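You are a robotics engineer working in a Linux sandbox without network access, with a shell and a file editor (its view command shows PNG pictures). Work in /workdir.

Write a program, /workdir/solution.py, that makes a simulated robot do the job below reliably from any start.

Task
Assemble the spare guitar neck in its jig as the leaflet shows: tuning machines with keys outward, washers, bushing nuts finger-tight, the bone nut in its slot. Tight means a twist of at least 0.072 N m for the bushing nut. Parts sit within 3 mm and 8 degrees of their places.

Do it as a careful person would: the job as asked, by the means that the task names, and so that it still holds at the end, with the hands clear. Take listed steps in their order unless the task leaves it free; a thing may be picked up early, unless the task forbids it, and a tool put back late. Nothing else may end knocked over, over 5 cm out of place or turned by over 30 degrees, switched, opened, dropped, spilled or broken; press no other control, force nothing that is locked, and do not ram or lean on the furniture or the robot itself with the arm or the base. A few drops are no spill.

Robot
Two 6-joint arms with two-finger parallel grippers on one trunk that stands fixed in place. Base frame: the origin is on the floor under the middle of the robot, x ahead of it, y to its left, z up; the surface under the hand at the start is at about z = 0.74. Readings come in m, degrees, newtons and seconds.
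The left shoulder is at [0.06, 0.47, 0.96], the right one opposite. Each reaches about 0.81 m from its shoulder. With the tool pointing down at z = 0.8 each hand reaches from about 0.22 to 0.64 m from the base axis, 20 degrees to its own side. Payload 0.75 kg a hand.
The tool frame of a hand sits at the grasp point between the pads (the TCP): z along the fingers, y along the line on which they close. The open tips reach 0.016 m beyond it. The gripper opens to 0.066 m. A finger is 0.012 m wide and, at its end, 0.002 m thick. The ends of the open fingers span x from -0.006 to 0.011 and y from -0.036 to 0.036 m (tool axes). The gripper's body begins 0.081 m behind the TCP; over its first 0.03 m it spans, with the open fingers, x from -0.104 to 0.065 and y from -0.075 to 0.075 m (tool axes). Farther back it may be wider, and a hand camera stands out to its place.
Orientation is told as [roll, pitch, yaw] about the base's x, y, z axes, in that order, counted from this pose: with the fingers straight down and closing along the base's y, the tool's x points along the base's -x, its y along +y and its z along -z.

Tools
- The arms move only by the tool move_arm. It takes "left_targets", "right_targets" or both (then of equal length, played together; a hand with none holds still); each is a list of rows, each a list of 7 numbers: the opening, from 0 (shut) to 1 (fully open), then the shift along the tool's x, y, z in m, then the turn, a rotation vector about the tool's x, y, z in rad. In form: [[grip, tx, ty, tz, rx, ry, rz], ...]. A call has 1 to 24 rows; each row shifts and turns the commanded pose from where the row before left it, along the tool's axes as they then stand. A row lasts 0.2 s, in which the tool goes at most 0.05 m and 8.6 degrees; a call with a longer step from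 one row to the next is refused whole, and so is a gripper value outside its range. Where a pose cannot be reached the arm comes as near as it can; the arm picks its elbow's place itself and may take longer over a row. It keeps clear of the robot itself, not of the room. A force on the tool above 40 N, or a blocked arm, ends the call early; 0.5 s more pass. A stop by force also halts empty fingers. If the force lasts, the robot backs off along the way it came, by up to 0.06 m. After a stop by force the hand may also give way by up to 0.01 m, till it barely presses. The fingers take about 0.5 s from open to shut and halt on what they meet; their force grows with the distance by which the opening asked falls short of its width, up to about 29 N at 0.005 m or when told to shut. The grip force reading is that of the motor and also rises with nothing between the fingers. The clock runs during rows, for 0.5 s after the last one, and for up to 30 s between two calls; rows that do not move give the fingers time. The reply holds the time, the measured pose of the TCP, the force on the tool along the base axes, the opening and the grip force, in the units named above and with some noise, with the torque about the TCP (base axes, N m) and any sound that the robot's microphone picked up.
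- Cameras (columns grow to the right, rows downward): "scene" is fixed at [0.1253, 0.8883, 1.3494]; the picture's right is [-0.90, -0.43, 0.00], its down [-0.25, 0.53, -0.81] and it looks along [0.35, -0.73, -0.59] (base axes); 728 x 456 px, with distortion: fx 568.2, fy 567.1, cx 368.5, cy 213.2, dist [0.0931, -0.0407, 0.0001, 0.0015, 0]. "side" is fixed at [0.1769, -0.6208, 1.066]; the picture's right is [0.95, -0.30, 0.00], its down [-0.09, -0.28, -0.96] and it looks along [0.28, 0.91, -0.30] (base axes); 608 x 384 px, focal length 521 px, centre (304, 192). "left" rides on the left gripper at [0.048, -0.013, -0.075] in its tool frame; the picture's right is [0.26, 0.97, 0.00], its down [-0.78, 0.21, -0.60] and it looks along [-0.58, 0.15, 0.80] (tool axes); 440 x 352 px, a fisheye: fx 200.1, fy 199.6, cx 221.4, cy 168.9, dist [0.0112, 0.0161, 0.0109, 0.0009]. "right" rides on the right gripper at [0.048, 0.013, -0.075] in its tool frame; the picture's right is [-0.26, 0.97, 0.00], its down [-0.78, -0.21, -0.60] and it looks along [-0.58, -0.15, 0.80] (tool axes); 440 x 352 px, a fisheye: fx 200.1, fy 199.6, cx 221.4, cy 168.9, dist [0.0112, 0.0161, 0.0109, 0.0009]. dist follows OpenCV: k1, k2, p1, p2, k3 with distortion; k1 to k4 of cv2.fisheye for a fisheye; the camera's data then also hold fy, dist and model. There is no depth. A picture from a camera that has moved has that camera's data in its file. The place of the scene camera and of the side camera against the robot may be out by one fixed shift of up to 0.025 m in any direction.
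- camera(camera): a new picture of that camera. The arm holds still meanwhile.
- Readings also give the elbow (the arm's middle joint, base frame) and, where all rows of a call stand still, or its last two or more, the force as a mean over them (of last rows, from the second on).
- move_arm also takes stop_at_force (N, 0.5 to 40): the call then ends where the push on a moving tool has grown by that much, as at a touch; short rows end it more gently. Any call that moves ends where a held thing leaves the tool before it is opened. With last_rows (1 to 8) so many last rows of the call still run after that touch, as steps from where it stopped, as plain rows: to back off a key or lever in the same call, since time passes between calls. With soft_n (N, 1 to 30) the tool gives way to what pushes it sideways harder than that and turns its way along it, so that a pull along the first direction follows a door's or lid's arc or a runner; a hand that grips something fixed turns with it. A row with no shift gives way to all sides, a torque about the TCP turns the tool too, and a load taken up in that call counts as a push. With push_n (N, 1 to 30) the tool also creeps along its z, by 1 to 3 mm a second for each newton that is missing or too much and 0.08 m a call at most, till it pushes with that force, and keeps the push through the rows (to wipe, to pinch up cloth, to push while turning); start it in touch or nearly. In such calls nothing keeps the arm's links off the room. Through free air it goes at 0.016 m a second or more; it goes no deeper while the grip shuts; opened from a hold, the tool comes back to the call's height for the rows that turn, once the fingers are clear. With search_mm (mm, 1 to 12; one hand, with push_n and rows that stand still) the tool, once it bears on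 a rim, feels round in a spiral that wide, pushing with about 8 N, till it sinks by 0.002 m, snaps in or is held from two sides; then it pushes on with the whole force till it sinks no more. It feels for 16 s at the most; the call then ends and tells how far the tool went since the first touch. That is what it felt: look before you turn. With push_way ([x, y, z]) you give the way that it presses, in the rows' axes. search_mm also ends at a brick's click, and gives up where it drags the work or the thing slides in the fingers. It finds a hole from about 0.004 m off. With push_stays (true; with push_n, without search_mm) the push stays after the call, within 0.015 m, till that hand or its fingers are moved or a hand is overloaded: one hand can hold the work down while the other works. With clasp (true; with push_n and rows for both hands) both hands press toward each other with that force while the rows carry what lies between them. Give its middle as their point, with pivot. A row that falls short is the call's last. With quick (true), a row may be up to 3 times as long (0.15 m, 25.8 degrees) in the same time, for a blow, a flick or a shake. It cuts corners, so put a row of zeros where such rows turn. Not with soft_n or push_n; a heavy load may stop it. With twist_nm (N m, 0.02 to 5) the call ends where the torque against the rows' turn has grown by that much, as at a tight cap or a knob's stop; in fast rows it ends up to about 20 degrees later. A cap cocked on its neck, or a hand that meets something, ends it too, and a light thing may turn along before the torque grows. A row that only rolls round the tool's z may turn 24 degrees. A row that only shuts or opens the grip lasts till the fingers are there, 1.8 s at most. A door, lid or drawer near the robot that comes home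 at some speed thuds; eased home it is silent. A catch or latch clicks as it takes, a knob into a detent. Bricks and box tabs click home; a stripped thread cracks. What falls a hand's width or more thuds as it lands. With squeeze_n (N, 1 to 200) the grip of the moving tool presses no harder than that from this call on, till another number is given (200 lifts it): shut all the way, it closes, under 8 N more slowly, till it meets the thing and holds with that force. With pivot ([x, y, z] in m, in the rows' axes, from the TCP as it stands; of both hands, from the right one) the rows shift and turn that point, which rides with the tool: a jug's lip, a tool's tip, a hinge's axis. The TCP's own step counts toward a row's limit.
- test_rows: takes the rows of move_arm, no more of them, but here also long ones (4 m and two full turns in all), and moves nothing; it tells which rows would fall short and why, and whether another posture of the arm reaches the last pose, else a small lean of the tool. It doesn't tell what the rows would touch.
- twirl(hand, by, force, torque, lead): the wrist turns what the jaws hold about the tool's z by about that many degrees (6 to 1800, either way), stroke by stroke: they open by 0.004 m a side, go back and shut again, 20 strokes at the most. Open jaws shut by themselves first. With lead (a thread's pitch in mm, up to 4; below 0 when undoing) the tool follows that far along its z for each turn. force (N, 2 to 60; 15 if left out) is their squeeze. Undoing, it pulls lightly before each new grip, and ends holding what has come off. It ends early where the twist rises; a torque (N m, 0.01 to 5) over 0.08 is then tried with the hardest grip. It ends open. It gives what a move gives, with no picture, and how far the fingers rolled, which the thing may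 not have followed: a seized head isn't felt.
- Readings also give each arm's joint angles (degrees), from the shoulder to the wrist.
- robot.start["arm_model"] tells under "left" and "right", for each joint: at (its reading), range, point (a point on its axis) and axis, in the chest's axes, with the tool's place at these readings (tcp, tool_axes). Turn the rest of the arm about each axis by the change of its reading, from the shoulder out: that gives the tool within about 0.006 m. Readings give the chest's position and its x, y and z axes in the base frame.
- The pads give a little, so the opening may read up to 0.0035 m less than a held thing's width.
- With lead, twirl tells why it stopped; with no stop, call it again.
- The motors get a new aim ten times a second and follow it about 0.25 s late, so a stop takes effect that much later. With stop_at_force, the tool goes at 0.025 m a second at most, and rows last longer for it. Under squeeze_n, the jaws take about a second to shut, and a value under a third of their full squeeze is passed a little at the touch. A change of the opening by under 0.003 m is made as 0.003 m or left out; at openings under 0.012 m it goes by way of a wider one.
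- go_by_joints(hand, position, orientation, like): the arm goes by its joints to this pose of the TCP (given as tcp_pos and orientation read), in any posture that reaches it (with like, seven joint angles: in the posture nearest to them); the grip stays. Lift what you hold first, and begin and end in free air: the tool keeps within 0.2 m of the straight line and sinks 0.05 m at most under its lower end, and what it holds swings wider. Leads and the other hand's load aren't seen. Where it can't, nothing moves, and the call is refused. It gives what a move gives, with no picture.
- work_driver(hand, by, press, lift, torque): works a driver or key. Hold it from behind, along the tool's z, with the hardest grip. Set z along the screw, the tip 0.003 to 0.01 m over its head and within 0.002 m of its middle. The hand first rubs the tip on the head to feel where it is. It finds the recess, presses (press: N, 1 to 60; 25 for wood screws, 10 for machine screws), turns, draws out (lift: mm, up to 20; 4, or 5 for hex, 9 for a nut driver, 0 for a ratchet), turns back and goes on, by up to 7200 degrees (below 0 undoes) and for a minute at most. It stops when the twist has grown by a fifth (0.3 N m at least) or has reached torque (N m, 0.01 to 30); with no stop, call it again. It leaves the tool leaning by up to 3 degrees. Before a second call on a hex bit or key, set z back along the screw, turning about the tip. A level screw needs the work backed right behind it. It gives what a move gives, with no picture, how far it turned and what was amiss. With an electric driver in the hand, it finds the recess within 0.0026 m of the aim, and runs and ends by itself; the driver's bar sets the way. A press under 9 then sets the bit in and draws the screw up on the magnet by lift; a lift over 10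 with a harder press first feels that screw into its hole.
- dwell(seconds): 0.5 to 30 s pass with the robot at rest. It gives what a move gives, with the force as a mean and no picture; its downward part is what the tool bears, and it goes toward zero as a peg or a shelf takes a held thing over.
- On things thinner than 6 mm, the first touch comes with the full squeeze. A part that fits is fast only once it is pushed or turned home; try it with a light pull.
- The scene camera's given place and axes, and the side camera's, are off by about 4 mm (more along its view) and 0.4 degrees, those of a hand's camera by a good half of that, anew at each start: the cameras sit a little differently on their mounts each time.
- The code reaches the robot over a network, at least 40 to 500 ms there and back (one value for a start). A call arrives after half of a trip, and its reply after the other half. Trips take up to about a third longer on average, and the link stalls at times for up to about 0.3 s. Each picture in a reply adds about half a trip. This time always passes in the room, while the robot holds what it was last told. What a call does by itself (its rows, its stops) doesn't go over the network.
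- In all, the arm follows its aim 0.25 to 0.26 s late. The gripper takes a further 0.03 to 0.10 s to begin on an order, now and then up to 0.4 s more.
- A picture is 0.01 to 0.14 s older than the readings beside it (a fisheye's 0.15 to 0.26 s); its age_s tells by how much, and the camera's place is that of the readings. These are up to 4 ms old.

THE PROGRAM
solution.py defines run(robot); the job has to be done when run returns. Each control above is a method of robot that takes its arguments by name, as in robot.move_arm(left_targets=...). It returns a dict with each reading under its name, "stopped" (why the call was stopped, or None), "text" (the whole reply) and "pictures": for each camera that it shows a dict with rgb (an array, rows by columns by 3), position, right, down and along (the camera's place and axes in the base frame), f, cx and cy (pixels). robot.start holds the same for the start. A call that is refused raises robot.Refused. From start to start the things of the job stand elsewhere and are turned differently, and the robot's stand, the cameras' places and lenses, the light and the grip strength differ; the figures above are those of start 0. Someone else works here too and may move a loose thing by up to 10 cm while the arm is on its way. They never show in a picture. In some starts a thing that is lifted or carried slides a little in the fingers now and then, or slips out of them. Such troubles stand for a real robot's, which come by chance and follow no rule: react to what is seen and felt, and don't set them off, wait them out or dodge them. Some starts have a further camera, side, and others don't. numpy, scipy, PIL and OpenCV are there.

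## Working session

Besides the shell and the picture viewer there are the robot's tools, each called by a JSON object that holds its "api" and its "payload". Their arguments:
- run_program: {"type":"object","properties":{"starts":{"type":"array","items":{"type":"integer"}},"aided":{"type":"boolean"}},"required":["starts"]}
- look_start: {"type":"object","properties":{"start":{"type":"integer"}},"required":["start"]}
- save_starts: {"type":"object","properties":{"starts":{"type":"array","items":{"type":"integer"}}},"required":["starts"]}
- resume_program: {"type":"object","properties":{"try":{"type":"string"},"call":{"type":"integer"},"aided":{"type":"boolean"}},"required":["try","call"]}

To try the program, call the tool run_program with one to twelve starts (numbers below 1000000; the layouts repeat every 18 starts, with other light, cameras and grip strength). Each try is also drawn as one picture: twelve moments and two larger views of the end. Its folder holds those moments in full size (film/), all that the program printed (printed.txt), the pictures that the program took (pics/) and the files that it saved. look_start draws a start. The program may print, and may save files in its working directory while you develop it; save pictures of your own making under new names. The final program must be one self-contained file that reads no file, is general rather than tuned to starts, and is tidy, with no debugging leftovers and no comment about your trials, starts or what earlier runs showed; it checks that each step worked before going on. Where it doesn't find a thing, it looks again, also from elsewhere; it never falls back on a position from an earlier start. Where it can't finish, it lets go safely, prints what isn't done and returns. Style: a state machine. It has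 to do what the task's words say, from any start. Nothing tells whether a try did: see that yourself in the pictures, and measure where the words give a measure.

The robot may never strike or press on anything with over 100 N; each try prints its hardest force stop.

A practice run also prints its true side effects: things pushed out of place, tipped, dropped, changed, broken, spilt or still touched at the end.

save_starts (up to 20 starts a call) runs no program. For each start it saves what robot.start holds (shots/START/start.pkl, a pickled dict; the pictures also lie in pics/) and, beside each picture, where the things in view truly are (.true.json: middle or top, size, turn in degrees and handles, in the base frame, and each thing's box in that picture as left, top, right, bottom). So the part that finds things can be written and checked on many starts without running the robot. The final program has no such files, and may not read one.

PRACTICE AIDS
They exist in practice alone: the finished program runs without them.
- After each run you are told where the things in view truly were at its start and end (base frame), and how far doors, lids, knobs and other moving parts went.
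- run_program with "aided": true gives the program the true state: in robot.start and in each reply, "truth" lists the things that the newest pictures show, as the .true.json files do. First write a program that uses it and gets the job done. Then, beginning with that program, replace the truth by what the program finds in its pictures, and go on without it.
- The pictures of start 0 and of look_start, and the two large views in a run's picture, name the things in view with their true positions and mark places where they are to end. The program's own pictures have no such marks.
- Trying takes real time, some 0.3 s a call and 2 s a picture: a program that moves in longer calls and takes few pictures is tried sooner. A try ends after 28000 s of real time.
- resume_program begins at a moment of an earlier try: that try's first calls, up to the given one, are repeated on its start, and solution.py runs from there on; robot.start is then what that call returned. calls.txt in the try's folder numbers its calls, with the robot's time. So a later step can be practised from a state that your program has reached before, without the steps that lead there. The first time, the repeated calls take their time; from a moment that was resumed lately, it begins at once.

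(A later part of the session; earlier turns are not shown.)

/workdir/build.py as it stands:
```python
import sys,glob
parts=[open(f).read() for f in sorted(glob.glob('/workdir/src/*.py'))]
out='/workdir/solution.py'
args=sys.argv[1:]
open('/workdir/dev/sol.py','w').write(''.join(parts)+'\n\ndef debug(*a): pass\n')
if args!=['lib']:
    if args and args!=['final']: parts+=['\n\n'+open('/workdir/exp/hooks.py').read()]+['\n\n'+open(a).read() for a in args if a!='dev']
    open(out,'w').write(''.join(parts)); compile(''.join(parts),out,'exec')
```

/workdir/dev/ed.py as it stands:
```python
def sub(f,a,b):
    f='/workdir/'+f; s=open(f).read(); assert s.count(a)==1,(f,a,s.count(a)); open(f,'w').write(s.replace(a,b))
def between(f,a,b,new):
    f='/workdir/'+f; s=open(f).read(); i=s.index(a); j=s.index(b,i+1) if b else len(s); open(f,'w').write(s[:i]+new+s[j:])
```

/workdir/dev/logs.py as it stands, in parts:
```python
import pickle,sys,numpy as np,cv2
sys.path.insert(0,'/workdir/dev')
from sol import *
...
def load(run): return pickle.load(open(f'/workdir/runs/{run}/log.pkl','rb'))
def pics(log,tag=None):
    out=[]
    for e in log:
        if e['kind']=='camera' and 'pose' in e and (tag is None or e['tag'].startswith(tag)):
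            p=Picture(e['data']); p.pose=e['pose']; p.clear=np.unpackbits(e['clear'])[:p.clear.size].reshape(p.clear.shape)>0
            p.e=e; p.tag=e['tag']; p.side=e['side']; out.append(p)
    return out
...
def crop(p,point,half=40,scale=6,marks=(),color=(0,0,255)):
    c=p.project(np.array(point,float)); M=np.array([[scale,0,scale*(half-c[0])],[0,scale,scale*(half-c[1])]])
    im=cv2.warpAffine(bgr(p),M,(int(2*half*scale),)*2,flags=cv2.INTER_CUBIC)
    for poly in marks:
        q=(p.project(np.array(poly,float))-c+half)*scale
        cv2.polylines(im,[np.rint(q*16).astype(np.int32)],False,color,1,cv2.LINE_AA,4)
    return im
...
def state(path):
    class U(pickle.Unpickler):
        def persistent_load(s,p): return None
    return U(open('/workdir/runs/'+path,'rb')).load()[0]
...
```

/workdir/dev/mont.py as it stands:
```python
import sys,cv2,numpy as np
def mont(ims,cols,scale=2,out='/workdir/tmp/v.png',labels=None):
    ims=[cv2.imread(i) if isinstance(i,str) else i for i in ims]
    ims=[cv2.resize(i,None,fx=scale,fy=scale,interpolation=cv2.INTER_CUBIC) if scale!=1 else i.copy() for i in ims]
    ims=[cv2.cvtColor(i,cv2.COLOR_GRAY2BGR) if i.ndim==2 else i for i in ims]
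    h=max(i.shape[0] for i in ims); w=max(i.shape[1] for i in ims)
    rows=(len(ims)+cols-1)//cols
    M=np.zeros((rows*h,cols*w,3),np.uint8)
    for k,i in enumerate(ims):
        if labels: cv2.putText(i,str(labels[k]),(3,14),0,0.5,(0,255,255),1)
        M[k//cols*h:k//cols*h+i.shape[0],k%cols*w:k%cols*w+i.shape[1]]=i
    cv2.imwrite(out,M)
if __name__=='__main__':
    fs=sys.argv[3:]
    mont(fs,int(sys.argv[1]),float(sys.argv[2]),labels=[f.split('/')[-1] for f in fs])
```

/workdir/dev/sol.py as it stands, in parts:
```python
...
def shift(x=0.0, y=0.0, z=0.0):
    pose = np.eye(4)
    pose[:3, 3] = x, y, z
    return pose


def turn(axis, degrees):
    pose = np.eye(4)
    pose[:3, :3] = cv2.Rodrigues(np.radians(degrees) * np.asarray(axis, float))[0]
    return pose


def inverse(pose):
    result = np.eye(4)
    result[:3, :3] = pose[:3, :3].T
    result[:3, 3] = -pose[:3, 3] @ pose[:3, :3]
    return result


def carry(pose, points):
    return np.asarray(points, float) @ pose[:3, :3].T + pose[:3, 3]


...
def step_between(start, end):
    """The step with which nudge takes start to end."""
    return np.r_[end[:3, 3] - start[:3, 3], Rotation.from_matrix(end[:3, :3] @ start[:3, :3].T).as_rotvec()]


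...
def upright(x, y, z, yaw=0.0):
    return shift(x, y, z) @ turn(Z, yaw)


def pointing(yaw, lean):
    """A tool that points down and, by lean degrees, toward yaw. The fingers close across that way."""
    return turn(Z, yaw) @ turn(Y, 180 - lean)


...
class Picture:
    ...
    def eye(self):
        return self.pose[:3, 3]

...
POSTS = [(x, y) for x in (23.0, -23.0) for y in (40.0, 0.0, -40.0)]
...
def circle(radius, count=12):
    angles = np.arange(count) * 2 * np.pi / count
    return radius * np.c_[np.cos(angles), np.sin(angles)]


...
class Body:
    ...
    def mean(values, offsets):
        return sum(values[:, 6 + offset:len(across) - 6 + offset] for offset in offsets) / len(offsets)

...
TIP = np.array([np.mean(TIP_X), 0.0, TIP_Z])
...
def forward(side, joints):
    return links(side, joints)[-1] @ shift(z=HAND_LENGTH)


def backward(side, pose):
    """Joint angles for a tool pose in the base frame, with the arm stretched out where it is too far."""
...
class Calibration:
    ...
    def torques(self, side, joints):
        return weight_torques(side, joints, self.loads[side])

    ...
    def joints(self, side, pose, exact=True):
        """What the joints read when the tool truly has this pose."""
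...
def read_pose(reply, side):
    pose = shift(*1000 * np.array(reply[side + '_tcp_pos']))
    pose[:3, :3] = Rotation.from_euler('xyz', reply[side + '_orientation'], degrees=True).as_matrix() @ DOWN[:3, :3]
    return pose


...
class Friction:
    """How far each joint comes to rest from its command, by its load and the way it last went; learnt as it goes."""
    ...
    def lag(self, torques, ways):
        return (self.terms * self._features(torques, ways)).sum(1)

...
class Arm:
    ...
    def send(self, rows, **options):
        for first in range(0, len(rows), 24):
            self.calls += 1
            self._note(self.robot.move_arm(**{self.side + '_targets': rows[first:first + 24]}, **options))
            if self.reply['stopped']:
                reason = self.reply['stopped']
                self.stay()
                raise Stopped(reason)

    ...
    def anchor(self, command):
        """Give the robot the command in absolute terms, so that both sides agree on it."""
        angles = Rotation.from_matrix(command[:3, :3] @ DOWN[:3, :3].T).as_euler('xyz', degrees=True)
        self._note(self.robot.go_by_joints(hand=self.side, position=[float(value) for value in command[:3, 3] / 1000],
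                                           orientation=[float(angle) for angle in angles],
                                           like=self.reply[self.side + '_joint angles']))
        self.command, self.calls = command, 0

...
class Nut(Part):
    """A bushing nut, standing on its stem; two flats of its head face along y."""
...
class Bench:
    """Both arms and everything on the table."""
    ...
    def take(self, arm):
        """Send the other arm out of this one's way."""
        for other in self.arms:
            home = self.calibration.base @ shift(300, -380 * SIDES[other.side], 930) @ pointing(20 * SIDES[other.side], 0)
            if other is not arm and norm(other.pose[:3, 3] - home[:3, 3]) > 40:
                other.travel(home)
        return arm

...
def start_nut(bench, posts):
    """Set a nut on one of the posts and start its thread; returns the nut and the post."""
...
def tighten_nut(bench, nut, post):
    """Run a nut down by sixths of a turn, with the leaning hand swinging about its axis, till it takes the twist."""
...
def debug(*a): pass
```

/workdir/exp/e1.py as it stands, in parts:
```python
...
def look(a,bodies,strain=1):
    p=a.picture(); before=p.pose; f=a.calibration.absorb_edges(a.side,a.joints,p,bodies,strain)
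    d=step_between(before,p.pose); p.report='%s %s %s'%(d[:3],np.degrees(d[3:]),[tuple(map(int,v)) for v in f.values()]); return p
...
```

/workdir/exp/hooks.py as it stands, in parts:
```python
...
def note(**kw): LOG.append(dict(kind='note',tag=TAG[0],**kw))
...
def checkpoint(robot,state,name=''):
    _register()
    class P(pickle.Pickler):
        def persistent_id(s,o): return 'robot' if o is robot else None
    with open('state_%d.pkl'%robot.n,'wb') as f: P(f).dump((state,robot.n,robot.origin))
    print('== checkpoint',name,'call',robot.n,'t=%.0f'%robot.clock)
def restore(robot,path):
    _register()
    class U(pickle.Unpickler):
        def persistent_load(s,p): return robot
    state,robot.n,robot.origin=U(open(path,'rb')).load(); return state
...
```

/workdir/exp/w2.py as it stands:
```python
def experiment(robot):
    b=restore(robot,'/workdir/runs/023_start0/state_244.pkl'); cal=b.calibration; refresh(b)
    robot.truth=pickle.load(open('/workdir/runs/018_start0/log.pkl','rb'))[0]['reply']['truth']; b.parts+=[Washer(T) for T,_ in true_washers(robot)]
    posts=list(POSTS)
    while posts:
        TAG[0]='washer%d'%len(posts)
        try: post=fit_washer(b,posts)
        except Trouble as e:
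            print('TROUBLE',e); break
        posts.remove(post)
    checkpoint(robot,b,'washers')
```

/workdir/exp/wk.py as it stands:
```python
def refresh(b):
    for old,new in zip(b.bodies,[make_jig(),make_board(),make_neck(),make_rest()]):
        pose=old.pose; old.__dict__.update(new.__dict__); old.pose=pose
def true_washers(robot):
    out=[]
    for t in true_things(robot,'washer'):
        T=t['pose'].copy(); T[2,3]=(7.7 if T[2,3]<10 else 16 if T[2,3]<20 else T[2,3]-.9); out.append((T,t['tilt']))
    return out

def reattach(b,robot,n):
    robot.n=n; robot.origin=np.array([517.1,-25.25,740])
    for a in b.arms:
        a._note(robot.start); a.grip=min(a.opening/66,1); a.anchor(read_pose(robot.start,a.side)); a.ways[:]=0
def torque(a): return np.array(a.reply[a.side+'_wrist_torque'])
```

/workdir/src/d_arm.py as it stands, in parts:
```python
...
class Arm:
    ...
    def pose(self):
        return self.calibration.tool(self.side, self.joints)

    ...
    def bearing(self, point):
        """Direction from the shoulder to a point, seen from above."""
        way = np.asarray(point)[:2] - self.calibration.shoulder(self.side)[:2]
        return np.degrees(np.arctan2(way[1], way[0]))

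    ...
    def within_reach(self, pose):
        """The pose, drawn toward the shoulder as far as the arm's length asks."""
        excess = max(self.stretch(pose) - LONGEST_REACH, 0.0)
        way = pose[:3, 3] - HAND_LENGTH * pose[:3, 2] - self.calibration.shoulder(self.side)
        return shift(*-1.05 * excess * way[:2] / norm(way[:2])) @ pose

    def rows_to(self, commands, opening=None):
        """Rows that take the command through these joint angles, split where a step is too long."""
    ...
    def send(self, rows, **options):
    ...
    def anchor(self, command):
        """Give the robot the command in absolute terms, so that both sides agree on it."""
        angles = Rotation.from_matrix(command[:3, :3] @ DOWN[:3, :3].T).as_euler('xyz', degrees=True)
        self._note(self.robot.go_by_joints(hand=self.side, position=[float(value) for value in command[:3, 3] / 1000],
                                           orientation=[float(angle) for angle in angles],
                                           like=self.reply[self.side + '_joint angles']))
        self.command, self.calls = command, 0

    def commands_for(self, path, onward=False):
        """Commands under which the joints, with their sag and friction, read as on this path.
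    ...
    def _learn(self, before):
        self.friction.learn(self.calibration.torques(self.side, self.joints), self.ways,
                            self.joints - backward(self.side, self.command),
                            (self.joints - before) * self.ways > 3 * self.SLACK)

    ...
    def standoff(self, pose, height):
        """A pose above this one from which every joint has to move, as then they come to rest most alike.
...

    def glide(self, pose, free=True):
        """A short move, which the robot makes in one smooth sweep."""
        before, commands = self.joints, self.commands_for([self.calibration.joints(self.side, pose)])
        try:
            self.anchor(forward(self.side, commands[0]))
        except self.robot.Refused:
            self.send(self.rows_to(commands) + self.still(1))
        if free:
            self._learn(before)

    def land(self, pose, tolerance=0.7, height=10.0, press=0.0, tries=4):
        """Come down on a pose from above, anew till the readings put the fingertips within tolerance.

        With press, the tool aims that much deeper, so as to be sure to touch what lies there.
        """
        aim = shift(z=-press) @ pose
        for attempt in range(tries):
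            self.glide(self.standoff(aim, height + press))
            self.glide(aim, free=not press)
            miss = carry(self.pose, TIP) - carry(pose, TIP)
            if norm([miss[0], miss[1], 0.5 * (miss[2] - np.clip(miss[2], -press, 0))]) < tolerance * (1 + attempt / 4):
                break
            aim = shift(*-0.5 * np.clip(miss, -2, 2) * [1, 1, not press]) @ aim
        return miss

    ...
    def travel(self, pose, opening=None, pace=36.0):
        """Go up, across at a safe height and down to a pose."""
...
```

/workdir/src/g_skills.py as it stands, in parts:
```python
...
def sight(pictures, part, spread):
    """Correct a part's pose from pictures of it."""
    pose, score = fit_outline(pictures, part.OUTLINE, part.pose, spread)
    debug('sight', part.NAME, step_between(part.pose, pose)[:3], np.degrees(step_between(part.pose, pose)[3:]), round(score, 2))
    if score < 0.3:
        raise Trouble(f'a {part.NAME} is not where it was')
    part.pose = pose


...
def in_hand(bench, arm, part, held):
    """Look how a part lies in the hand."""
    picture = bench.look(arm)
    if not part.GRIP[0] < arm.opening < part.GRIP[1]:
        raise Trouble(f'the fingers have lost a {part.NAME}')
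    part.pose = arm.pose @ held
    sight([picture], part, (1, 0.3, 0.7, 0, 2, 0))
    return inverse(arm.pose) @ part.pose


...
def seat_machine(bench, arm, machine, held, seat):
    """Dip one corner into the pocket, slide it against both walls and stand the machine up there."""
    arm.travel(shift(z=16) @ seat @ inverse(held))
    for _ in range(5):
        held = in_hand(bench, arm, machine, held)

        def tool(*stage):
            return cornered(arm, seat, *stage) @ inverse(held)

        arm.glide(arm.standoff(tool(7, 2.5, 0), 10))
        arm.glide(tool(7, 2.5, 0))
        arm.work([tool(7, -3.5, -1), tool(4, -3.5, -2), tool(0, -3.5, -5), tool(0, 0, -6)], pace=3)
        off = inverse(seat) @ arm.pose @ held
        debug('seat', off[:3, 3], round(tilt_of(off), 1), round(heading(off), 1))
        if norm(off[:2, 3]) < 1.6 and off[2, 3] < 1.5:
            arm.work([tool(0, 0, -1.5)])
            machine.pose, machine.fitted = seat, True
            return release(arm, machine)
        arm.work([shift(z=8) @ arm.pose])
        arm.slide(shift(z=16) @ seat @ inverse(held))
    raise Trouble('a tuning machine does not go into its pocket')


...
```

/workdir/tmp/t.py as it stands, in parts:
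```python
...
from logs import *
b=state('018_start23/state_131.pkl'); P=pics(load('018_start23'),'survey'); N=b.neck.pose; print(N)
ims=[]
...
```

View /workdir/tmp/v.png

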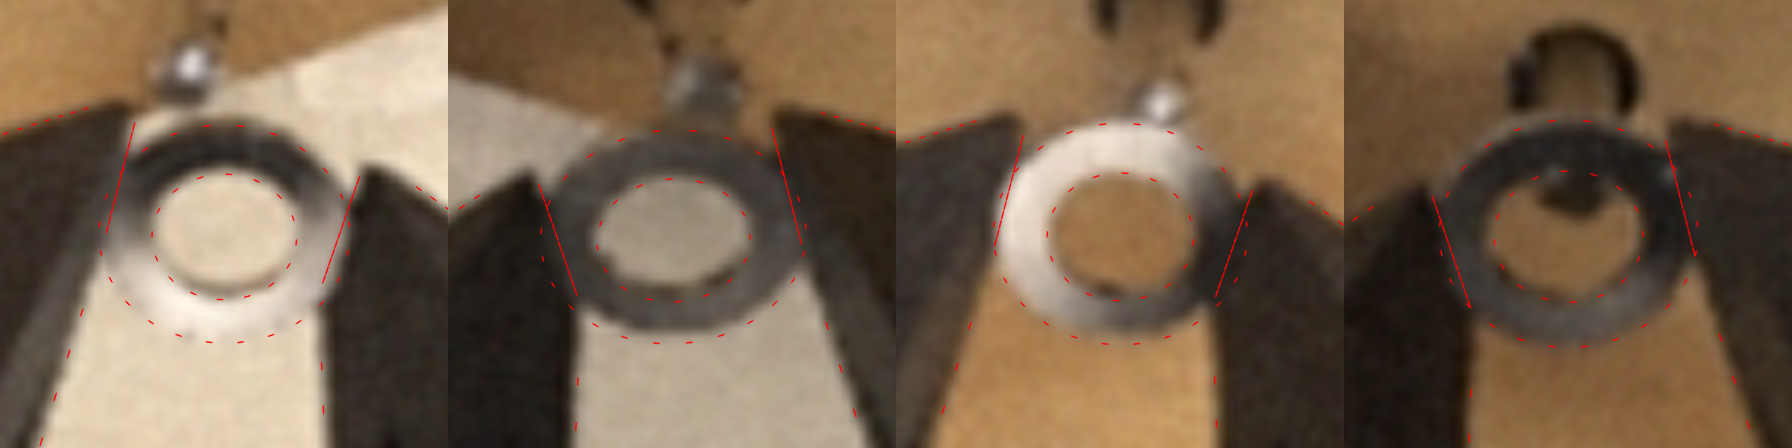

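```bash
cd /workdir; cat > tmp/a.py <<'EOF'
import sys; sys.path.insert(0,'/workdir/dev')
from logs import *
for run in ['018_start0','018_start23','037_start0','036_start1']:
    log=[e for e in load(run) if 'n' in e]
    D=[];T=[]
    for z,a,b in zip(log,log[1:],log[2:]):
        if a['kind']=='go_by_joints' and 'side' in a:
            s=a['side']
            still=b['kind']=='camera' or (b['kind']=='move_arm' and s+'_targets' in b['args'] and not np.any(np.array(b['args'][s+'_targets'])[:,1:]))
            if still:
                d=np.degrees(backward(s,read_pose(b['reply'],s))-a['joints'])*a['ways']; D.append(d); T.append(a['clock']-z['clock'])
    print(run,len(D),np.mean(D,0),np.std(D,0),np.mean(T))
log=[e for e in load('037_start0') if 'n' in e]
for z,a in zip(log,log[1:]):
    if a['kind']=='go_by_joints' and not a['ways'].any(): print(a['n'],np.degrees(a['joints']-z['joints']),np.degrees(z['joints']-backward(a['side'],z['command'])),np.degrees(a['joints']-backward(a['side'],a['command'])),round(a['clock']-z['clock'],1),round(z['clock']-log[log.index(z)-1]['clock'],1) if 0 else '')
EOF
python3 tmp/a.py
```

```text
018_start0 9 [0.09 0.06 0.13 0.18 0.15 0.24] [0.06 0.06 0.14 0.29 0.17 0.31] 1.1444444444444362
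018_start23 7 [0.09 0.07 0.16 0.21 0.14 0.1 ] [0.07 0.06 0.16 0.19 0.11 0.12] 0.8428571428571396
037_start0 6 [0. 0. 0. 0. 0. 0.] [0. 0. 0. 0. 0. 0.] 1.1333333333333446
036_start1 20 [0.1  0.05 0.13 0.05 0.02 0.11] [0.15 0.11 0.21 0.17 0.15 0.21] 0.9499999999999996
254 [-0.09  0.01 -0.02 -0.06  0.09 -0.16] [ 0.46  0.31  0.14 -0.33  0.02  0.61] [-0.13  1.34  0.55 -0.03  0.06 -0.25] 1.1 
277 [-0.11 -0.03  0.09  0.13  0.03 -0.07] [ 0.18  0.61 -0.02 -0.15  0.21  0.43] [-0.1   1.43  0.75  0.08  0.07 -0.05] 1.1 
297 [-0.04  0.07  0.06  0.12 -0.14 -0.1 ] [ 0.23  0.34  0.47 -0.27 -0.22  0.45] [-0.04  1.63  0.51  0.08 -0.03 -0.07] 1.2 
324 [ 0.02  0.01 -0.05 -0.06  0.13  0.05] [ 0.43  0.26  0.1  -0.23  0.11  0.47] [ 0.    1.24  0.45 -0.11  0.14  0.09] 1.1 
347 [ 0.02  0.08  0.42  0.11 -0.1  -0.04] [-0.31  0.62 -0.24  0.13  0.61 -0.36] [ 0.02  1.33  0.97  0.06 -0.08  0.01] 1.2 
373 [ 0.04 -0.04  0.07 -0.1   0.09  0.09] [-0.49  0.54 -0.33  0.32  0.5  -0.59] [ 0.06  1.35  0.6  -0.12  0.11  0.14] 1.1 
```

```bash
cd /workdir
python3 - <<'EOF'
import sys; sys.path.insert(0,'/workdir/dev')
from ed import *
f='src/d_arm.py'
between(f,'    def glide','    def land','''    def sweep(self, pose):
        """A short move, which the robot makes in one smooth sweep; it has not quite come to rest at its end."""
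        commands = self.commands_for([self.calibration.joints(self.side, pose)])
        try:
            self.anchor(forward(self.side, commands[0]))
        except self.robot.Refused:
            self.send(self.rows_to(commands))

    def glide(self, pose, free=True):
        before = self.joints
        self.sweep(pose)
        self.send(self.still(1))
        if free:
            self._learn(before)

''')
sub(f,"self.glide(self.standoff(aim, height + press))","self.sweep(self.standoff(aim, height + press))")
sub('src/g_skills.py',"arm.glide(arm.standoff(tool(7, 2.5, 0), 10))","arm.sweep(arm.standoff(tool(7, 2.5, 0), 10))")
sub('src/g_skills.py',"sight([picture], part, (1, 0.3, 0.7, 0, 2, 0))","sight([picture], part, (1, 0.1, 0.4, 0, 2, 0))")
sub('src/g_skills.py',"debug('sight', part.NAME, step_between(part.pose, pose)[:3], np.degrees(step_between(part.pose, pose)[3:]), round(score, 2))","debug('sight', part.NAME, (step_between(np.eye(4), inverse(part.pose) @ pose) * [1, 1, 1, 57, 57, 57]).round(1), round(score, 2))")
EOF
cat > exp/u7.py <<'EOF'
def experiment(robot):
    b=restore(robot,'/workdir/runs/037_start0/state_384.pkl'); cal=b.calibration
    b.parts+=[Nut(upright(-73,19,0,-3)),Nut(upright(-153.1,465,0,124+0)),Nut(upright(86.9,280,0,-33))]
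    for n in b.parts[-2:]:
        arm=b.take(b.left); arm.travel(arm.within_reach(shift(*n.pose[:2,3],45)@pointing(arm.bearing(n.pose[:2,3]),10)),40); sight([b.look(arm)],n,(1,1,0,0,0,30))
    posts=list(POSTS)
    for k in range(3):
        TAG[0]='nut%d'%k
        try:
            nut,post=start_nut(b,posts); posts.remove(post); checkpoint(robot,(b,nut,post),'started')
            tighten_nut(b,nut,post)
        except Trouble as e:
            print('TROUBLE',e); break
    checkpoint(robot,b,'nuts')
EOF
python3 build.py exp/e1.py exp/common.py exp/wk.py exp/u7.py
```

```text
(no output)
```

{"api": "resume_program", "payload": {"try": "037_start0", "call": 384, "aided": true}}

```text
start 0: the program ran to its end; ended at 820 s after 58 calls; force stops 0; side effects: nk bush0 is still touched; picture: runs/038_start0/film.png
truly, at the start (base frame, m): guitar neck middle [0.633, 0.215, 0.775], turned -90.0 degrees; tuning machine middle [0.39, 0.483, 0.76], turned 97.0 degrees; washer middle [0.383, 0.117, 0.749], turned -96.0 degrees; tuning machine middle [0.358, 0.346, 0.76], turned -98.0 degrees; washer middle [0.375, 0.076, 0.749], turned -71.0 degrees; tuning machine middle [0.436, 0.217, 0.76], turned 27.0 degrees; washer middle [0.403, 0.043, 0.757], turned -90.0 degrees; tuning machine middle [0.403, 0.398, 0.76], turned -80.0 degrees; washer middle [0.403, 0.007, 0.757], turned -90.0 degrees; tuning machine middle [0.433, 0.559, 0.76], turned -110.0 degrees; washer middle [0.363, -0.029, 0.749], turned -91.0 degrees; tuning machine middle [0.347, 0.27, 0.76], turned -62.0 degrees; washer middle [0.403, -0.065, 0.757], turned -90.0 degrees; bone nut middle [0.383, -0.103, 0.76], turned -90.0 degrees; bushing nut middle [0.364, 0.44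, 0.746], turned 124.0 degrees; bushing nut middle [0.604, 0.255, 0.746], turned -33.0 degrees
truly, at the end (base frame, m): guitar neck middle [0.518, 0.215, 0.783], turned -90.0 degrees; tuning machine middle [0.48, -0.065, 0.78], turned 90.0 degrees; washer middle [0.495, 0.015, 0.786], turned -119.0 degrees; tuning machine middle [0.554, -0.065, 0.78], turned -90.0 degrees; washer middle [0.54, 0.015, 0.786], turned -105.0 degrees; tuning machine middle [0.554, 0.015, 0.78], turned -90.0 degrees; washer middle [0.54, -0.024, 0.786], turned -95.0 degrees; tuning machine middle [0.48, 0.015, 0.78], turned 89.0 degrees; washer middle [0.54, -0.065, 0.786], turned -103.0 degrees; tuning machine middle [0.48, -0.025, 0.78], turned 89.0 degrees; washer middle [0.494, -0.065, 0.786], turned -101.0 degrees; tuning machine middle [0.554, -0.025, 0.78], turned -90.0 degrees; washer middle [0.493, -0.024, 0.786], turned -98.0 degrees; bone nut middle [0.383, -0.103, 0.76], turned -90.0 degrees; bushing nut middle [0.54, 0.013, 0.816], turned 136.0 degrees; bushing nut middle [0.604, 0.255, 0.746], turned -33.0 degrees
TROUBLE a bushing nut does not go over its post
== checkpoint nuts call 442 t=820
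```

```bash
cd /workdir; cat $(ls -d runs/* | tail -1)/debug.txt | awk '$2!="stroke" || $3%4==0 || $3>31 || $4=="stopped"'
```

```text
387 sight bushing nut [-0.1 -0.7 -0.  -0.   0.  -5.6] 1.12
389 sight bushing nut [-0.9  0.3 -0.  -0.   0.  -1.6] 0.97
389 fetch bushing nut [-152.5  465.3   -0. ] (23.0, 40.0) left 24 None
391 sight bushing nut [-0.2 -0.3 -0.  -0.   0.  -1.9] 0.86
393 sight bushing nut [ 0.1  0.  -0.  -0.   0.  -0. ] 1.07
399 landed [ 0.2  0.1 -0.6]
400 picked [ 0.5 -0.8 -0.7] 10.5
402 sight bushing nut [ 0.   0.   0.5 -0.   1.1  0. ] 1.41
404 sight bushing nut [-0.5  0.  -0.  -0.   1.1  0. ] 1.47
414 nut [0.1 0.2 0.2] 13.6
416 sight bushing nut [-0.9 -0.  -0.1 -0.  -0.3  0. ] 0.34
429 nut [ 1.9 -0.5  1.5] 10.1
431 sight bushing nut [-0.3 -0.   0.1 -0.   0.3  0. ] 0.44
441 nut [ 0.4 -0.2  1.3] 9.3
```

```bash
cd /workdir; cat > tmp/a.py <<'EOF'
import sys; sys.path.insert(0,'/workdir/dev')
from logs import *
log=load('038_start0'); b=state('038_start0/state_442.pkl'); cal=b.calibration
ims=[]
post=carry(b.neck.pose,(23,40,12.8)); print(post)
for p in pics(log)[-3:]:
    ims.append(crop(p,post+[0,0,18],50,5,[[post,post+[0,0,14.5]],post+np.c_[circle(4.6,24),np.full(24,1.8)]]))
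mont(ims,4,1)
for e in log:
    if 402<e.get('n',0)<430 and 'command' in e: print(e['n'],e['kind'][:2],carry(e['pose'],TIP),np.degrees(e['joints']),np.degrees(e['joints']-backward('left',e['command'])),e['ways'].astype(int))
EOF
python3 tmp/a.py
```

```text
[22.73 40.21 44.  ]
403 mo [20.85 38.14 72.9 ] [-43.82  55.34  48.21   0.04  51.23  -2.21] [-0.05  0.76  0.86  0.02  0.16  0.09] [-1  1  1  1 -1 -1]
405 go [26.39 38.4  80.03] [-42.52  54.37  49.33  -3.85  49.23   1.96] [-0.23  2.32  0.31  0.49  0.06 -0.4 ] [ 1 -1  1 -1 -1  1]
406 go [26.31 37.92 73.76] [-43.37  54.73  49.89  -0.53  48.06  -1.39] [ 0.34  0.53  0.38 -0.56 -0.12  0.84] [-1  1  1  1 -1 -1]
407 mo [23.95 39.87 68.92] [-43.47  55.    50.01  -0.16  48.56  -1.66] [ 0.23  0.8   0.51 -0.19  0.39  0.57] [-1  1  1  1 -1 -1]
408 go [25.67 37.96 79.42] [-42.47  54.53  49.09  -4.34  49.52   2.22] [-0.14  2.25  1.39 -0.05 -0.14 -0.04] [ 1 -1 -1 -1  1  1]
409 go [27.03 36.44 76.76] [-43.45  54.96  48.84  -0.41  48.88  -1.46] [ 0.3   0.54  0.65 -0.48  0.3   0.88] [-1  1 -1  1 -1 -1]
410 mo [27.03 36.44 76.36] [-43.45  54.99  48.86  -0.41  48.83  -1.46] [ 0.3   0.57  0.67 -0.48  0.25  0.88] [-1  1 -1  1 -1 -1]
411 go [25.29 37.78 79.22] [-42.53  54.5   49.18  -4.23  49.46   2.19] [-0.18  2.49  0.13  0.04  0.26 -0.07] [ 1 -1  1 -1  1  1]
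412 go [25.64 37.8  74.26] [-43.53  54.67  49.88  -0.05  48.23  -2.04] [ 0.26  0.48  0.35 -0.22  0.1   0.4 ] [-1  1  1  1 -1 -1]
413 mo [25.21 38.26 72.05] [-43.56  54.83  49.93   0.1   48.22  -2.17] [ 0.23  0.64  0.4  -0.07  0.09  0.28] [-1  1  1  1 -1 -1]
414 mo [28.3  32.08 66.56] [-43.7   55.72  49.83  -0.19  45.74  -1.27] [ 0.09 -0.42 -0.33  0.14 -0.09  0.24] [-1  1  1 -1 -1  1]
415 mo [26.63 36.52 83.19] [-43.64  54.04  49.52   0.3   48.73  -2.53] [-0.36  2.01  0.94  0.18 -0.25 -0.18] [ 1 -1 -1  1  1 -1]
417 go [25.57 39.   76.49] [-42.53  55.26  47.99  -3.85  50.78   1.78] [-0.19  0.76  0.81  0.43  0.39 -0.48] [ 1  1 -1 -1  1  1]
418 go [26.27 36.45 73.78] [-43.54  55.49  48.26  -0.26  49.53  -2.01] [ 0.24  0.65  0.05 -0.3   0.3   0.29] [-1  1  1  1 -1 -1]
419 mo [25.36 37.46 70.78] [-43.63  55.5   48.75   0.11  49.23  -2.24] [ 0.15  0.66  0.55  0.07 -0.    0.06] [-1  1  1  1 -1 -1]
420 go [25.19 37.76 76.52] [-42.86  55.28  47.98  -2.91  50.59  -0.1 ] [-0.3   2.54  0.88  0.4   0.16 -0.2 ] [ 1 -1 -1 -1  1  1]
421 go [26.39 37.26 74.37] [-43.59  55.49  48.06   0.15  49.93  -2.32] [ 0.16  0.64  0.08  0.16  0.5  -0.1 ] [-1  1  1  1 -1 -1]
422 mo [25.88 36.85 73.97] [-43.64  55.49  48.13   0.11  49.85  -2.25] [ 0.12  0.65  0.15  0.13  0.43 -0.03] [-1  1  1  1 -1 -1]
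423 go [25.62 38.56 75.29] [-42.48  55.46  47.84  -4.14  50.74   2.01] [-0.19  2.66  0.64  0.21  0.41 -0.36] [ 1 -1 -1 -1  1  1]
424 go [26.27 37.08 72.59] [-43.43  55.27  48.99  -0.58  48.82  -1.52] [ 0.29  0.4   0.77 -0.52 -0.35  0.61] [-1  1  1  1 -1 -1]
425 mo [25.06 38.45 68.96] [-43.48  55.55  48.96  -0.31  49.17  -1.75] [ 0.24  0.68  0.74 -0.25 -0.    0.37] [-1  1  1  1 -1 -1]
426 go [25.54 37.54 76.61] [-42.82  55.46  47.57  -3.03  50.88  -0.45] [-0.27  2.6   0.75  0.26  0.32 -0.56] [ 1 -1 -1 -1  1  1]
427 go [27.54 36.96 74.17] [-43.4   55.72  47.68  -0.41  49.97  -1.71] [ 0.34  0.74 -0.02 -0.41  0.43  0.48] [-1  1  1  1 -1 -1]
428 mo [27.67 36.9  73.47] [-43.46  55.82  47.62  -0.18  49.94  -1.82] [ 0.29  0.84 -0.08 -0.18  0.4   0.37] [-1  1  1  1 -1 -1]
429 mo [28.09 35.   63.15] [-43.72  56.25  49.14   0.58  47.01  -2.54] [ 0.14 -0.33 -0.27  0.43  0.55 -0.17] [-1  1  1  1 -1 -1]
```

View /workdir/tmp/v.png

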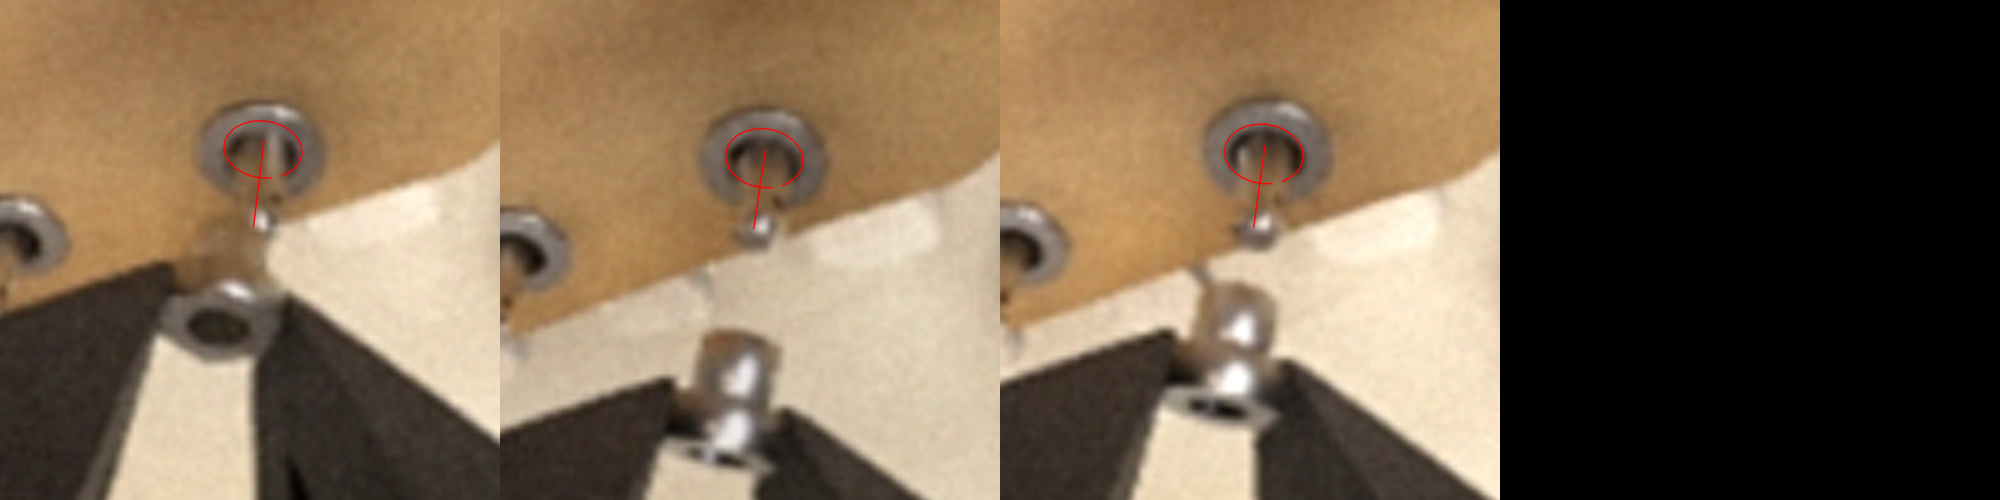

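```bash
cd /workdir; cat > exp/l1.py <<'EOF'
def experiment(robot):
    b=Bench(robot); cal=b.calibration; cal.base=shift(-517,25,-740)
    for a in b.arms: a.anchor(a.command)
    seed=int(abs(robot.start['right_tcp_pos'][0])*1e5); rnd=np.random.default_rng(seed)
    res={}
    for arm,xy,lean in [(b.left,(23,40),24),(b.right,(-23,0),12),(b.right,(-134,0),0)]:
        b.take(arm); T0=shift(*xy,85)@pointing(arm.bearing(xy),lean)@shift(*-TIP); arm.travel(shift(z=20)@T0)
        for rep in range(4):
          for name,height,rot,mode in [('a',7,1.5,'g'),('b',15,3,'g'),('c',15,3,(3,1)),('d',15,3,(2,0)),('e',15,3,(8,1)),('f',8,1.5,(1,0)),('g',30,5,'g'),('h',8,1.5,(1,1))]:
            T=shift(*rnd.uniform(-3,3,3))@T0; tip=carry(T,TIP); yaw=arm.bearing(xy)
            R=turn(Z,yaw); above=shift(*tip+height*Z)@R@turn(X,rot)@turn(Y,-rot)@turn(Z,rot)@inverse(R)@shift(*-tip)@T
            goal=cal.joints(arm.side,T); first=cal.joints(arm.side,above)
            arm.sweep(above); arm.send(arm.still(1))
            arm.ways=np.sign(goal-first); lag=Friction().lag(cal.torques(arm.side,goal),arm.ways); cmd=goal-lag
            if mode=='g': arm.anchor(forward(arm.side,cmd)); arm.send(arm.still(1))
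            else:
                start=arm.joints-lag; path=[start+(cmd-start)*k/mode[0] for k in range(1,mode[0]+1)]
                if mode[1]:
                    ramp=np.clip(cmd-start,-arm.RAMP,arm.RAMP); path=[start+(cmd-ramp-start)*k/mode[0] for k in range(1,mode[0]+1)]+[cmd-ramp*s for s in(2/3,1/3,0)]
                arm.send(arm.rows_to(path)+arm.still(1))
            j1=arm.joints; arm.send(arm.still(2))
            e=lambda j:(carry(cal.tool(arm.side,j),TIP)-tip)@R[:3,:3]
            note(name=name,posture=xy,err=e(arm.joints),err1=e(j1),jerr=np.degrees(arm.joints-goal),travel=np.degrees(goal-first))
EOF
python3 build.py exp/l1.py
```

```text
(no output)
```

{"api": "run_program", "payload": {"starts": [0,1,2], "aided": true}}

```text
start 0: the program ran to its end; ended at 559 s after 427 calls; force stops 0; side effects: none; picture: runs/039_start0/film.png
truly, at the start (base frame, m): guitar neck middle [0.633, 0.215, 0.775], turned -90.0 degrees; tuning machine middle [0.39, 0.483, 0.76], turned 97.0 degrees; washer middle [0.383, 0.117, 0.749], turned -96.0 degrees; tuning machine middle [0.358, 0.346, 0.76], turned -98.0 degrees; washer middle [0.375, 0.076, 0.749], turned -71.0 degrees; tuning machine middle [0.436, 0.217, 0.76], turned 27.0 degrees; washer middle [0.403, 0.043, 0.757], turned -90.0 degrees; tuning machine middle [0.403, 0.398, 0.76], turned -80.0 degrees; washer middle [0.403, 0.007, 0.757], turned -90.0 degrees; tuning machine middle [0.433, 0.559, 0.76], turned -110.0 degrees; washer middle [0.363, -0.029, 0.749], turned -91.0 degrees; tuning machine middle [0.347, 0.27, 0.76], turned -62.0 degrees; washer middle [0.403, -0.065, 0.757], turned -90.0 degrees; bone nut middle [0.383, -0.103, 0.76], turned -90.0 degrees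; bushing nut middle [0.364, 0.44, 0.746], turned 124.0 degrees; bushing nut middle [0.604, 0.255, 0.746], turned -33.0 degrees
truly, at the end (base frame, m): guitar neck middle [0.633, 0.215, 0.775], turned -90.0 degrees; tuning machine middle [0.39, 0.483, 0.76], turned 97.0 degrees; washer middle [0.383, 0.117, 0.749], turned -96.0 degrees; tuning machine middle [0.358, 0.346, 0.76], turned -98.0 degrees; washer middle [0.375, 0.076, 0.749], turned -71.0 degrees; tuning machine middle [0.436, 0.217, 0.76], turned 27.0 degrees; washer middle [0.403, 0.043, 0.757], turned -90.0 degrees; tuning machine middle [0.403, 0.398, 0.76], turned -80.0 degrees; washer middle [0.403, 0.007, 0.757], turned -90.0 degrees; tuning machine middle [0.433, 0.559, 0.76], turned -110.0 degrees; washer middle [0.363, -0.029, 0.749], turned -91.0 degrees; tuning machine middle [0.347, 0.27, 0.76], turned -62.0 degrees; washer middle [0.403, -0.065, 0.757], turned -90.0 degrees; bone nut middle [0.383, -0.103, 0.76], turned -90.0 degrees; bushing nut middle [0.364, 0.44, 0.746], turned 124.0 degrees; bushing nut middle [0.604, 0.255, 0.746], turned -33.0 degrees

start 1: the program ran to its end; ended at 485 s after 427 calls; force stops 0; side effects: none; picture: runs/039_start1/film.png
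truly, at the start (base frame, m): guitar neck middle [0.633, 0.215, 0.775], turned -90.0 degrees; tuning machine middle [0.374, 0.491, 0.76], turned -99.0 degrees; washer middle [0.407, 0.128, 0.749], turned -88.0 degrees; tuning machine middle [0.338, 0.353, 0.76], turned 160.0 degrees; washer middle [0.382, 0.087, 0.749], turned -95.0 degrees; tuning machine middle [0.407, 0.416, 0.76], turned 86.0 degrees; washer middle [0.376, 0.044, 0.749], turned -96.0 degrees; tuning machine middle [0.398, 0.328, 0.76], turned -163.0 degrees; washer middle [0.372, -0.011, 0.749], turned -92.0 degrees; tuning machine middle [0.366, 0.255, 0.76], turned -134.0 degrees; washer middle [0.417, -0.026, 0.749], turned -90.0 degrees; tuning machine middle [0.461, 0.479, 0.76], turned -169.0 degrees; washer middle [0.377, -0.071, 0.749], turned -81.0 degrees; bone nut middle [0.383, -0.103, 0.76], turned -90.0 degrees; bushing nut middle [0.458, 0.282, 0.746], turned 149.0 degrees; bushing nut middle [0.58, 0.096, 0.746], turned -104.0 degrees
truly, at the end (base frame, m): guitar neck middle [0.633, 0.215, 0.775], turned -90.0 degrees; tuning machine middle [0.374, 0.491, 0.76], turned -99.0 degrees; washer middle [0.407, 0.128, 0.749], turned -88.0 degrees; tuning machine middle [0.338, 0.353, 0.76], turned 160.0 degrees; washer middle [0.382, 0.087, 0.749], turned -95.0 degrees; tuning machine middle [0.407, 0.416, 0.76], turned 86.0 degrees; washer middle [0.376, 0.044, 0.749], turned -96.0 degrees; tuning machine middle [0.398, 0.328, 0.76], turned -163.0 degrees; washer middle [0.372, -0.011, 0.749], turned -92.0 degrees; tuning machine middle [0.366, 0.255, 0.76], turned -134.0 degrees; washer middle [0.417, -0.026, 0.749], turned -90.0 degrees; tuning machine middle [0.461,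 0.479, 0.76], turned -169.0 degrees; washer middle [0.377, -0.071, 0.749], turned -81.0 degrees; bone nut middle [0.383, -0.103, 0.76], turned -90.0 degrees; bushing nut middle [0.458, 0.282, 0.746], turned 149.0 degrees; bushing nut middle [0.58, 0.096, 0.746], turned -104.0 degrees

start 2: the program ran to its end; ended at 489 s after 427 calls; force stops 0; side effects: none; picture: runs/039_start2/film.png
truly, at the start (base frame, m): guitar neck middle [0.633, 0.215, 0.775], turned -90.0 degrees; tuning machine middle [0.459, 0.32, 0.76], turned 166.0 degrees; washer middle [0.371, 0.088, 0.749], turned -89.0 degrees; tuning machine middle [0.376, 0.385, 0.76], turned -135.0 degrees; washer middle [0.391, 0.125, 0.749], turned -81.0 degrees; tuning machine middle [0.354, 0.177, 0.76], turned 60.0 degrees; washer middle [0.376, 0.043, 0.749], turned -78.0 degrees; tuning machine middle [0.37, 0.453, 0.76], turned -117.0 degrees; washer middle [0.416, 0.065, 0.749], turned -91.0 degrees; tuning machine middle [0.422, 0.254, 0.76], turned -86.0 degrees; washer middle [0.378, 0.008, 0.749], turned -98.0 degrees; tuning machine middle [0.453, 0.123, 0.76], turned 140.0 degrees; washer middle [0.38, -0.042, 0.749], turned -77.0 degrees; bone nut middle [0.383, -0.103, 0.76], turned -90.0 degrees; bushing nut middle [0.58, 0.347, 0.746], turned 11.0 degrees; bushing nut middle [0.46, -0.03, 0.746], turned -96.0 degrees
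truly, at the end (base frame, m): guitar neck middle [0.633, 0.215, 0.775], turned -90.0 degrees; tuning machine middle [0.459, 0.32, 0.76], turned 166.0 degrees; washer middle [0.371, 0.088, 0.749], turned -89.0 degrees; tuning machine middle [0.376, 0.385, 0.76], turned -135.0 degrees; washer middle [0.391, 0.125, 0.749], turned -81.0 degrees; tuning machine middle [0.354, 0.177, 0.76], turned 60.0 degrees; washer middle [0.376, 0.043, 0.749], turned -78.0 degrees; tuning machine middle [0.37, 0.453, 0.76], turned -117.0 degrees; washer middle [0.416, 0.065, 0.749], turned -91.0 degrees; tuning machine middle [0.422, 0.254, 0.76], turned -86.0 degrees; washer middle [0.378, 0.008, 0.749], turned -98.0 degrees; tuning machine middle [0.453, 0.123, 0.76], turned 140.0 degrees; washer middle [0.38, -0.042, 0.749], turned -77.0 degrees; bone nut middle [0.383, -0.103, 0.76], turned -90.0 degrees; bushing nut middle [0.58, 0.347, 0.746], turned 11.0 degrees; bushing nut middle [0.46, -0.03, 0.746], turned -96.0 degrees
```

```bash
cd /workdir; cat > tmp/a.py <<'EOF'
import sys,glob; sys.path.insert(0,'/workdir/dev')
from logs import *
runs=[r.split('/')[-1] for r in sorted(glob.glob('runs/*'))[-3:]]
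N=[[e for e in load(r) if e['kind']=='note'] for r in runs]
for post in [(23,40),(-23,0),(-134,0)]:
    for name in sorted(set(e['name'] for e in N[0])):
        G=[[e for e in n if e['posture']==post and e['name']==name] for n in N]
        sd=lambda k: np.sqrt(np.mean([np.var([e[k] for e in g],0,ddof=1) for g in G],0))
        A=sum(G,[])
        print(post,name,'sd',sd('err'),'mean',np.mean([e['err'] for e in A],0).round(1),'late',np.sqrt(np.mean([(e['err']-e['err1'])**2 for e in A],0)).round(1),'jsd',sd('jerr'),'tr',A[0]['travel'].round(1))
EOF
python3 tmp/a.py
```

```text
(23, 40) a sd [0.09 0.55 0.45] mean [ 0.3 -0.1 -0.4] late [0.1 0.1 0.1] jsd [0.05 0.12 0.26 0.14 0.26 0.2 ] tr [ 0.7  1.9 -2.8 -2.9  2.3  3.1]
(23, 40) b sd [0.24 0.48 0.35] mean [ 0.1  1.4 -0.4] late [0.1 0.1 0.2] jsd [0.05 0.1  0.22 0.15 0.21 0.17] tr [ 1.5  3.8 -5.4 -5.9  4.4  6.4]
(23, 40) c sd [0.69 0.63 0.54] mean [ 0.5 -0.6 -0.5] late [0.1 0.1 0.1] jsd [0.08 0.24 0.47 0.21 0.32 0.29] tr [ 1.5  3.7 -5.3 -5.9  4.4  6.4]
(23, 40) d sd [0.41 0.69 0.47] mean [ 0.1  0.2 -0.1] late [0.2 0.1 0.1] jsd [0.05 0.16 0.3  0.11 0.24 0.14] tr [ 1.5  3.7 -5.3 -5.9  4.3  6.4]
(23, 40) e sd [0.32 0.33 0.66] mean [ 0.5 -0.9 -0.4] late [0.3 0.3 0.4] jsd [0.06 0.1  0.2  0.19 0.19 0.26] tr [ 1.5  3.7 -5.3 -5.9  4.4  6.4]
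(23, 40) f sd [0.71 0.88 0.8 ] mean [-0.  -0.4 -0.5] late [0.3 0.1 0.3] jsd [0.09 0.23 0.45 0.14 0.28 0.17] tr [ 0.7  1.9 -2.7 -2.9  2.2  3.1]
(23, 40) g sd [0.27 0.63 0.3 ] mean [ 0.3  1.9 -0.3] late [0.1 0.1 0.1] jsd [0.04 0.19 0.41 0.12 0.36 0.14] tr [ 2.4  6.3 -8.2 -9.9  6.3 10.6]
(23, 40) h sd [0.26 0.44 0.59] mean [ 0.3 -0.9 -0.3] late [0.3 0.2 0.1] jsd [0.06 0.13 0.25 0.12 0.23 0.22] tr [ 0.7  2.  -2.8 -2.8  2.3  3.1]
(-23, 0) a sd [0.39 0.28 0.19] mean [-0.  -0.  -0.7] late [0.2 0.2 0.1] jsd [0.03 0.3  0.6  0.1  0.46 0.12] tr [ 0.7  2.2 -3.1 -2.1  2.4  2.6]
(-23, 0) b sd [0.59 0.4  0.38] mean [ 0.   1.  -0.6] late [0.2 0.1 0.1] jsd [0.04 0.24 0.46 0.14 0.29 0.14] tr [ 1.3  4.3 -5.9 -4.3  4.5  5.2]
(-23, 0) c sd [0.72 0.27 0.38] mean [ 0.3 -0.8 -0.7] late [0.2 0.1 0.2] jsd [0.06 0.18 0.35 0.16 0.32 0.21] tr [ 1.3  4.3 -5.9 -4.2  4.5  5.2]
(-23, 0) d sd [0.38 0.5  0.45] mean [-0.2  0.5 -0.6] late [0.2 0.1 0.1] jsd [0.07 0.2  0.41 0.13 0.32 0.18] tr [ 1.3  4.4 -6.1 -4.2  4.6  5.1]
(-23, 0) e sd [0.82 0.34 0.66] mean [ 0.  -0.8 -0.5] late [0.1 0.1 0.1] jsd [0.05 0.35 0.64 0.16 0.37 0.23] tr [ 1.3  4.4 -6.1 -4.2  4.6  5.1]
(-23, 0) f sd [0.8  0.74 0.66] mean [-0.6  0.2 -0.4] late [0.3 0.1 0.3] jsd [0.08 0.26 0.47 0.12 0.27 0.13] tr [ 0.7  2.3 -3.1 -2.1  2.3  2.5]
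(-23, 0) g sd [0.23 0.81 0.28] mean [-0.1  1.5 -0.7] late [0.1 0.  0.1] jsd [0.06 0.12 0.26 0.17 0.27 0.19] tr [ 2.2  7.1 -8.9 -7.1  6.5  8.6]
(-23, 0) h sd [0.74 0.52 0.44] mean [-0.  -1.3 -0.5] late [0.2 0.1 0.3] jsd [0.08 0.19 0.38 0.16 0.35 0.2 ] tr [ 0.7  2.3 -3.1 -2.1  2.3  2.5]
(-134, 0) a sd [0.27 0.32 0.38] mean [-0.4 -0.3 -0.6] late [0.2 0.1 0.1] jsd [0.06 0.14 0.23 0.14 0.21 0.14] tr [ 0.6  1.8 -2.1 -1.6  1.7  2.5]
(-134, 0) b sd [0.36 0.28 0.27] mean [ 0.   0.1 -0.4] late [0.2 0.1 0.1] jsd [0.05 0.09 0.18 0.13 0.16 0.09] tr [ 1.2  3.7 -4.1 -3.2  3.3  5. ]
(-134, 0) c sd [0.26 0.51 0.42] mean [-0.1 -0.5 -0.4] late [0.2 0.1 0.1] jsd [0.07 0.17 0.32 0.08 0.29 0.19] tr [ 1.2  3.7 -4.2 -3.2  3.4  5. ]
(-134, 0) d sd [0.8  0.57 0.71] mean [-0.2 -0.1 -0.6] late [0.2 0.1 0.1] jsd [0.07 0.23 0.43 0.12 0.28 0.22] tr [ 1.2  3.7 -4.2 -3.2  3.4  5. ]
(-134, 0) e sd [0.61 0.53 0.42] mean [-0.2 -0.8 -0.5] late [0.2 0.1 0.1] jsd [0.1  0.16 0.27 0.19 0.18 0.23] tr [ 1.2  3.7 -4.1 -3.2  3.3  5. ]
(-134, 0) f sd [0.98 0.91 0.93] mean [-0.6 -0.2 -0.4] late [0.2 0.1 0.2] jsd [0.1  0.27 0.54 0.1  0.33 0.15] tr [ 0.6  1.9 -2.1 -1.6  1.6  2.5]
(-134, 0) g sd [0.16 0.5  0.25] mean [-0.4  1.1 -0.5] late [0.2 0.1 0.1] jsd [0.08 0.14 0.24 0.13 0.23 0.16] tr [ 2.   6.3 -6.1 -5.5  4.6  8.3]
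(-134, 0) h sd [0.34 0.53 0.49] mean [-0.4 -0.7 -0.5] late [0.3 0.2 0.1] jsd [0.09 0.15 0.28 0.18 0.28 0.25] tr [ 0.6  1.9 -2.1 -1.6  1.6  2.5]
```

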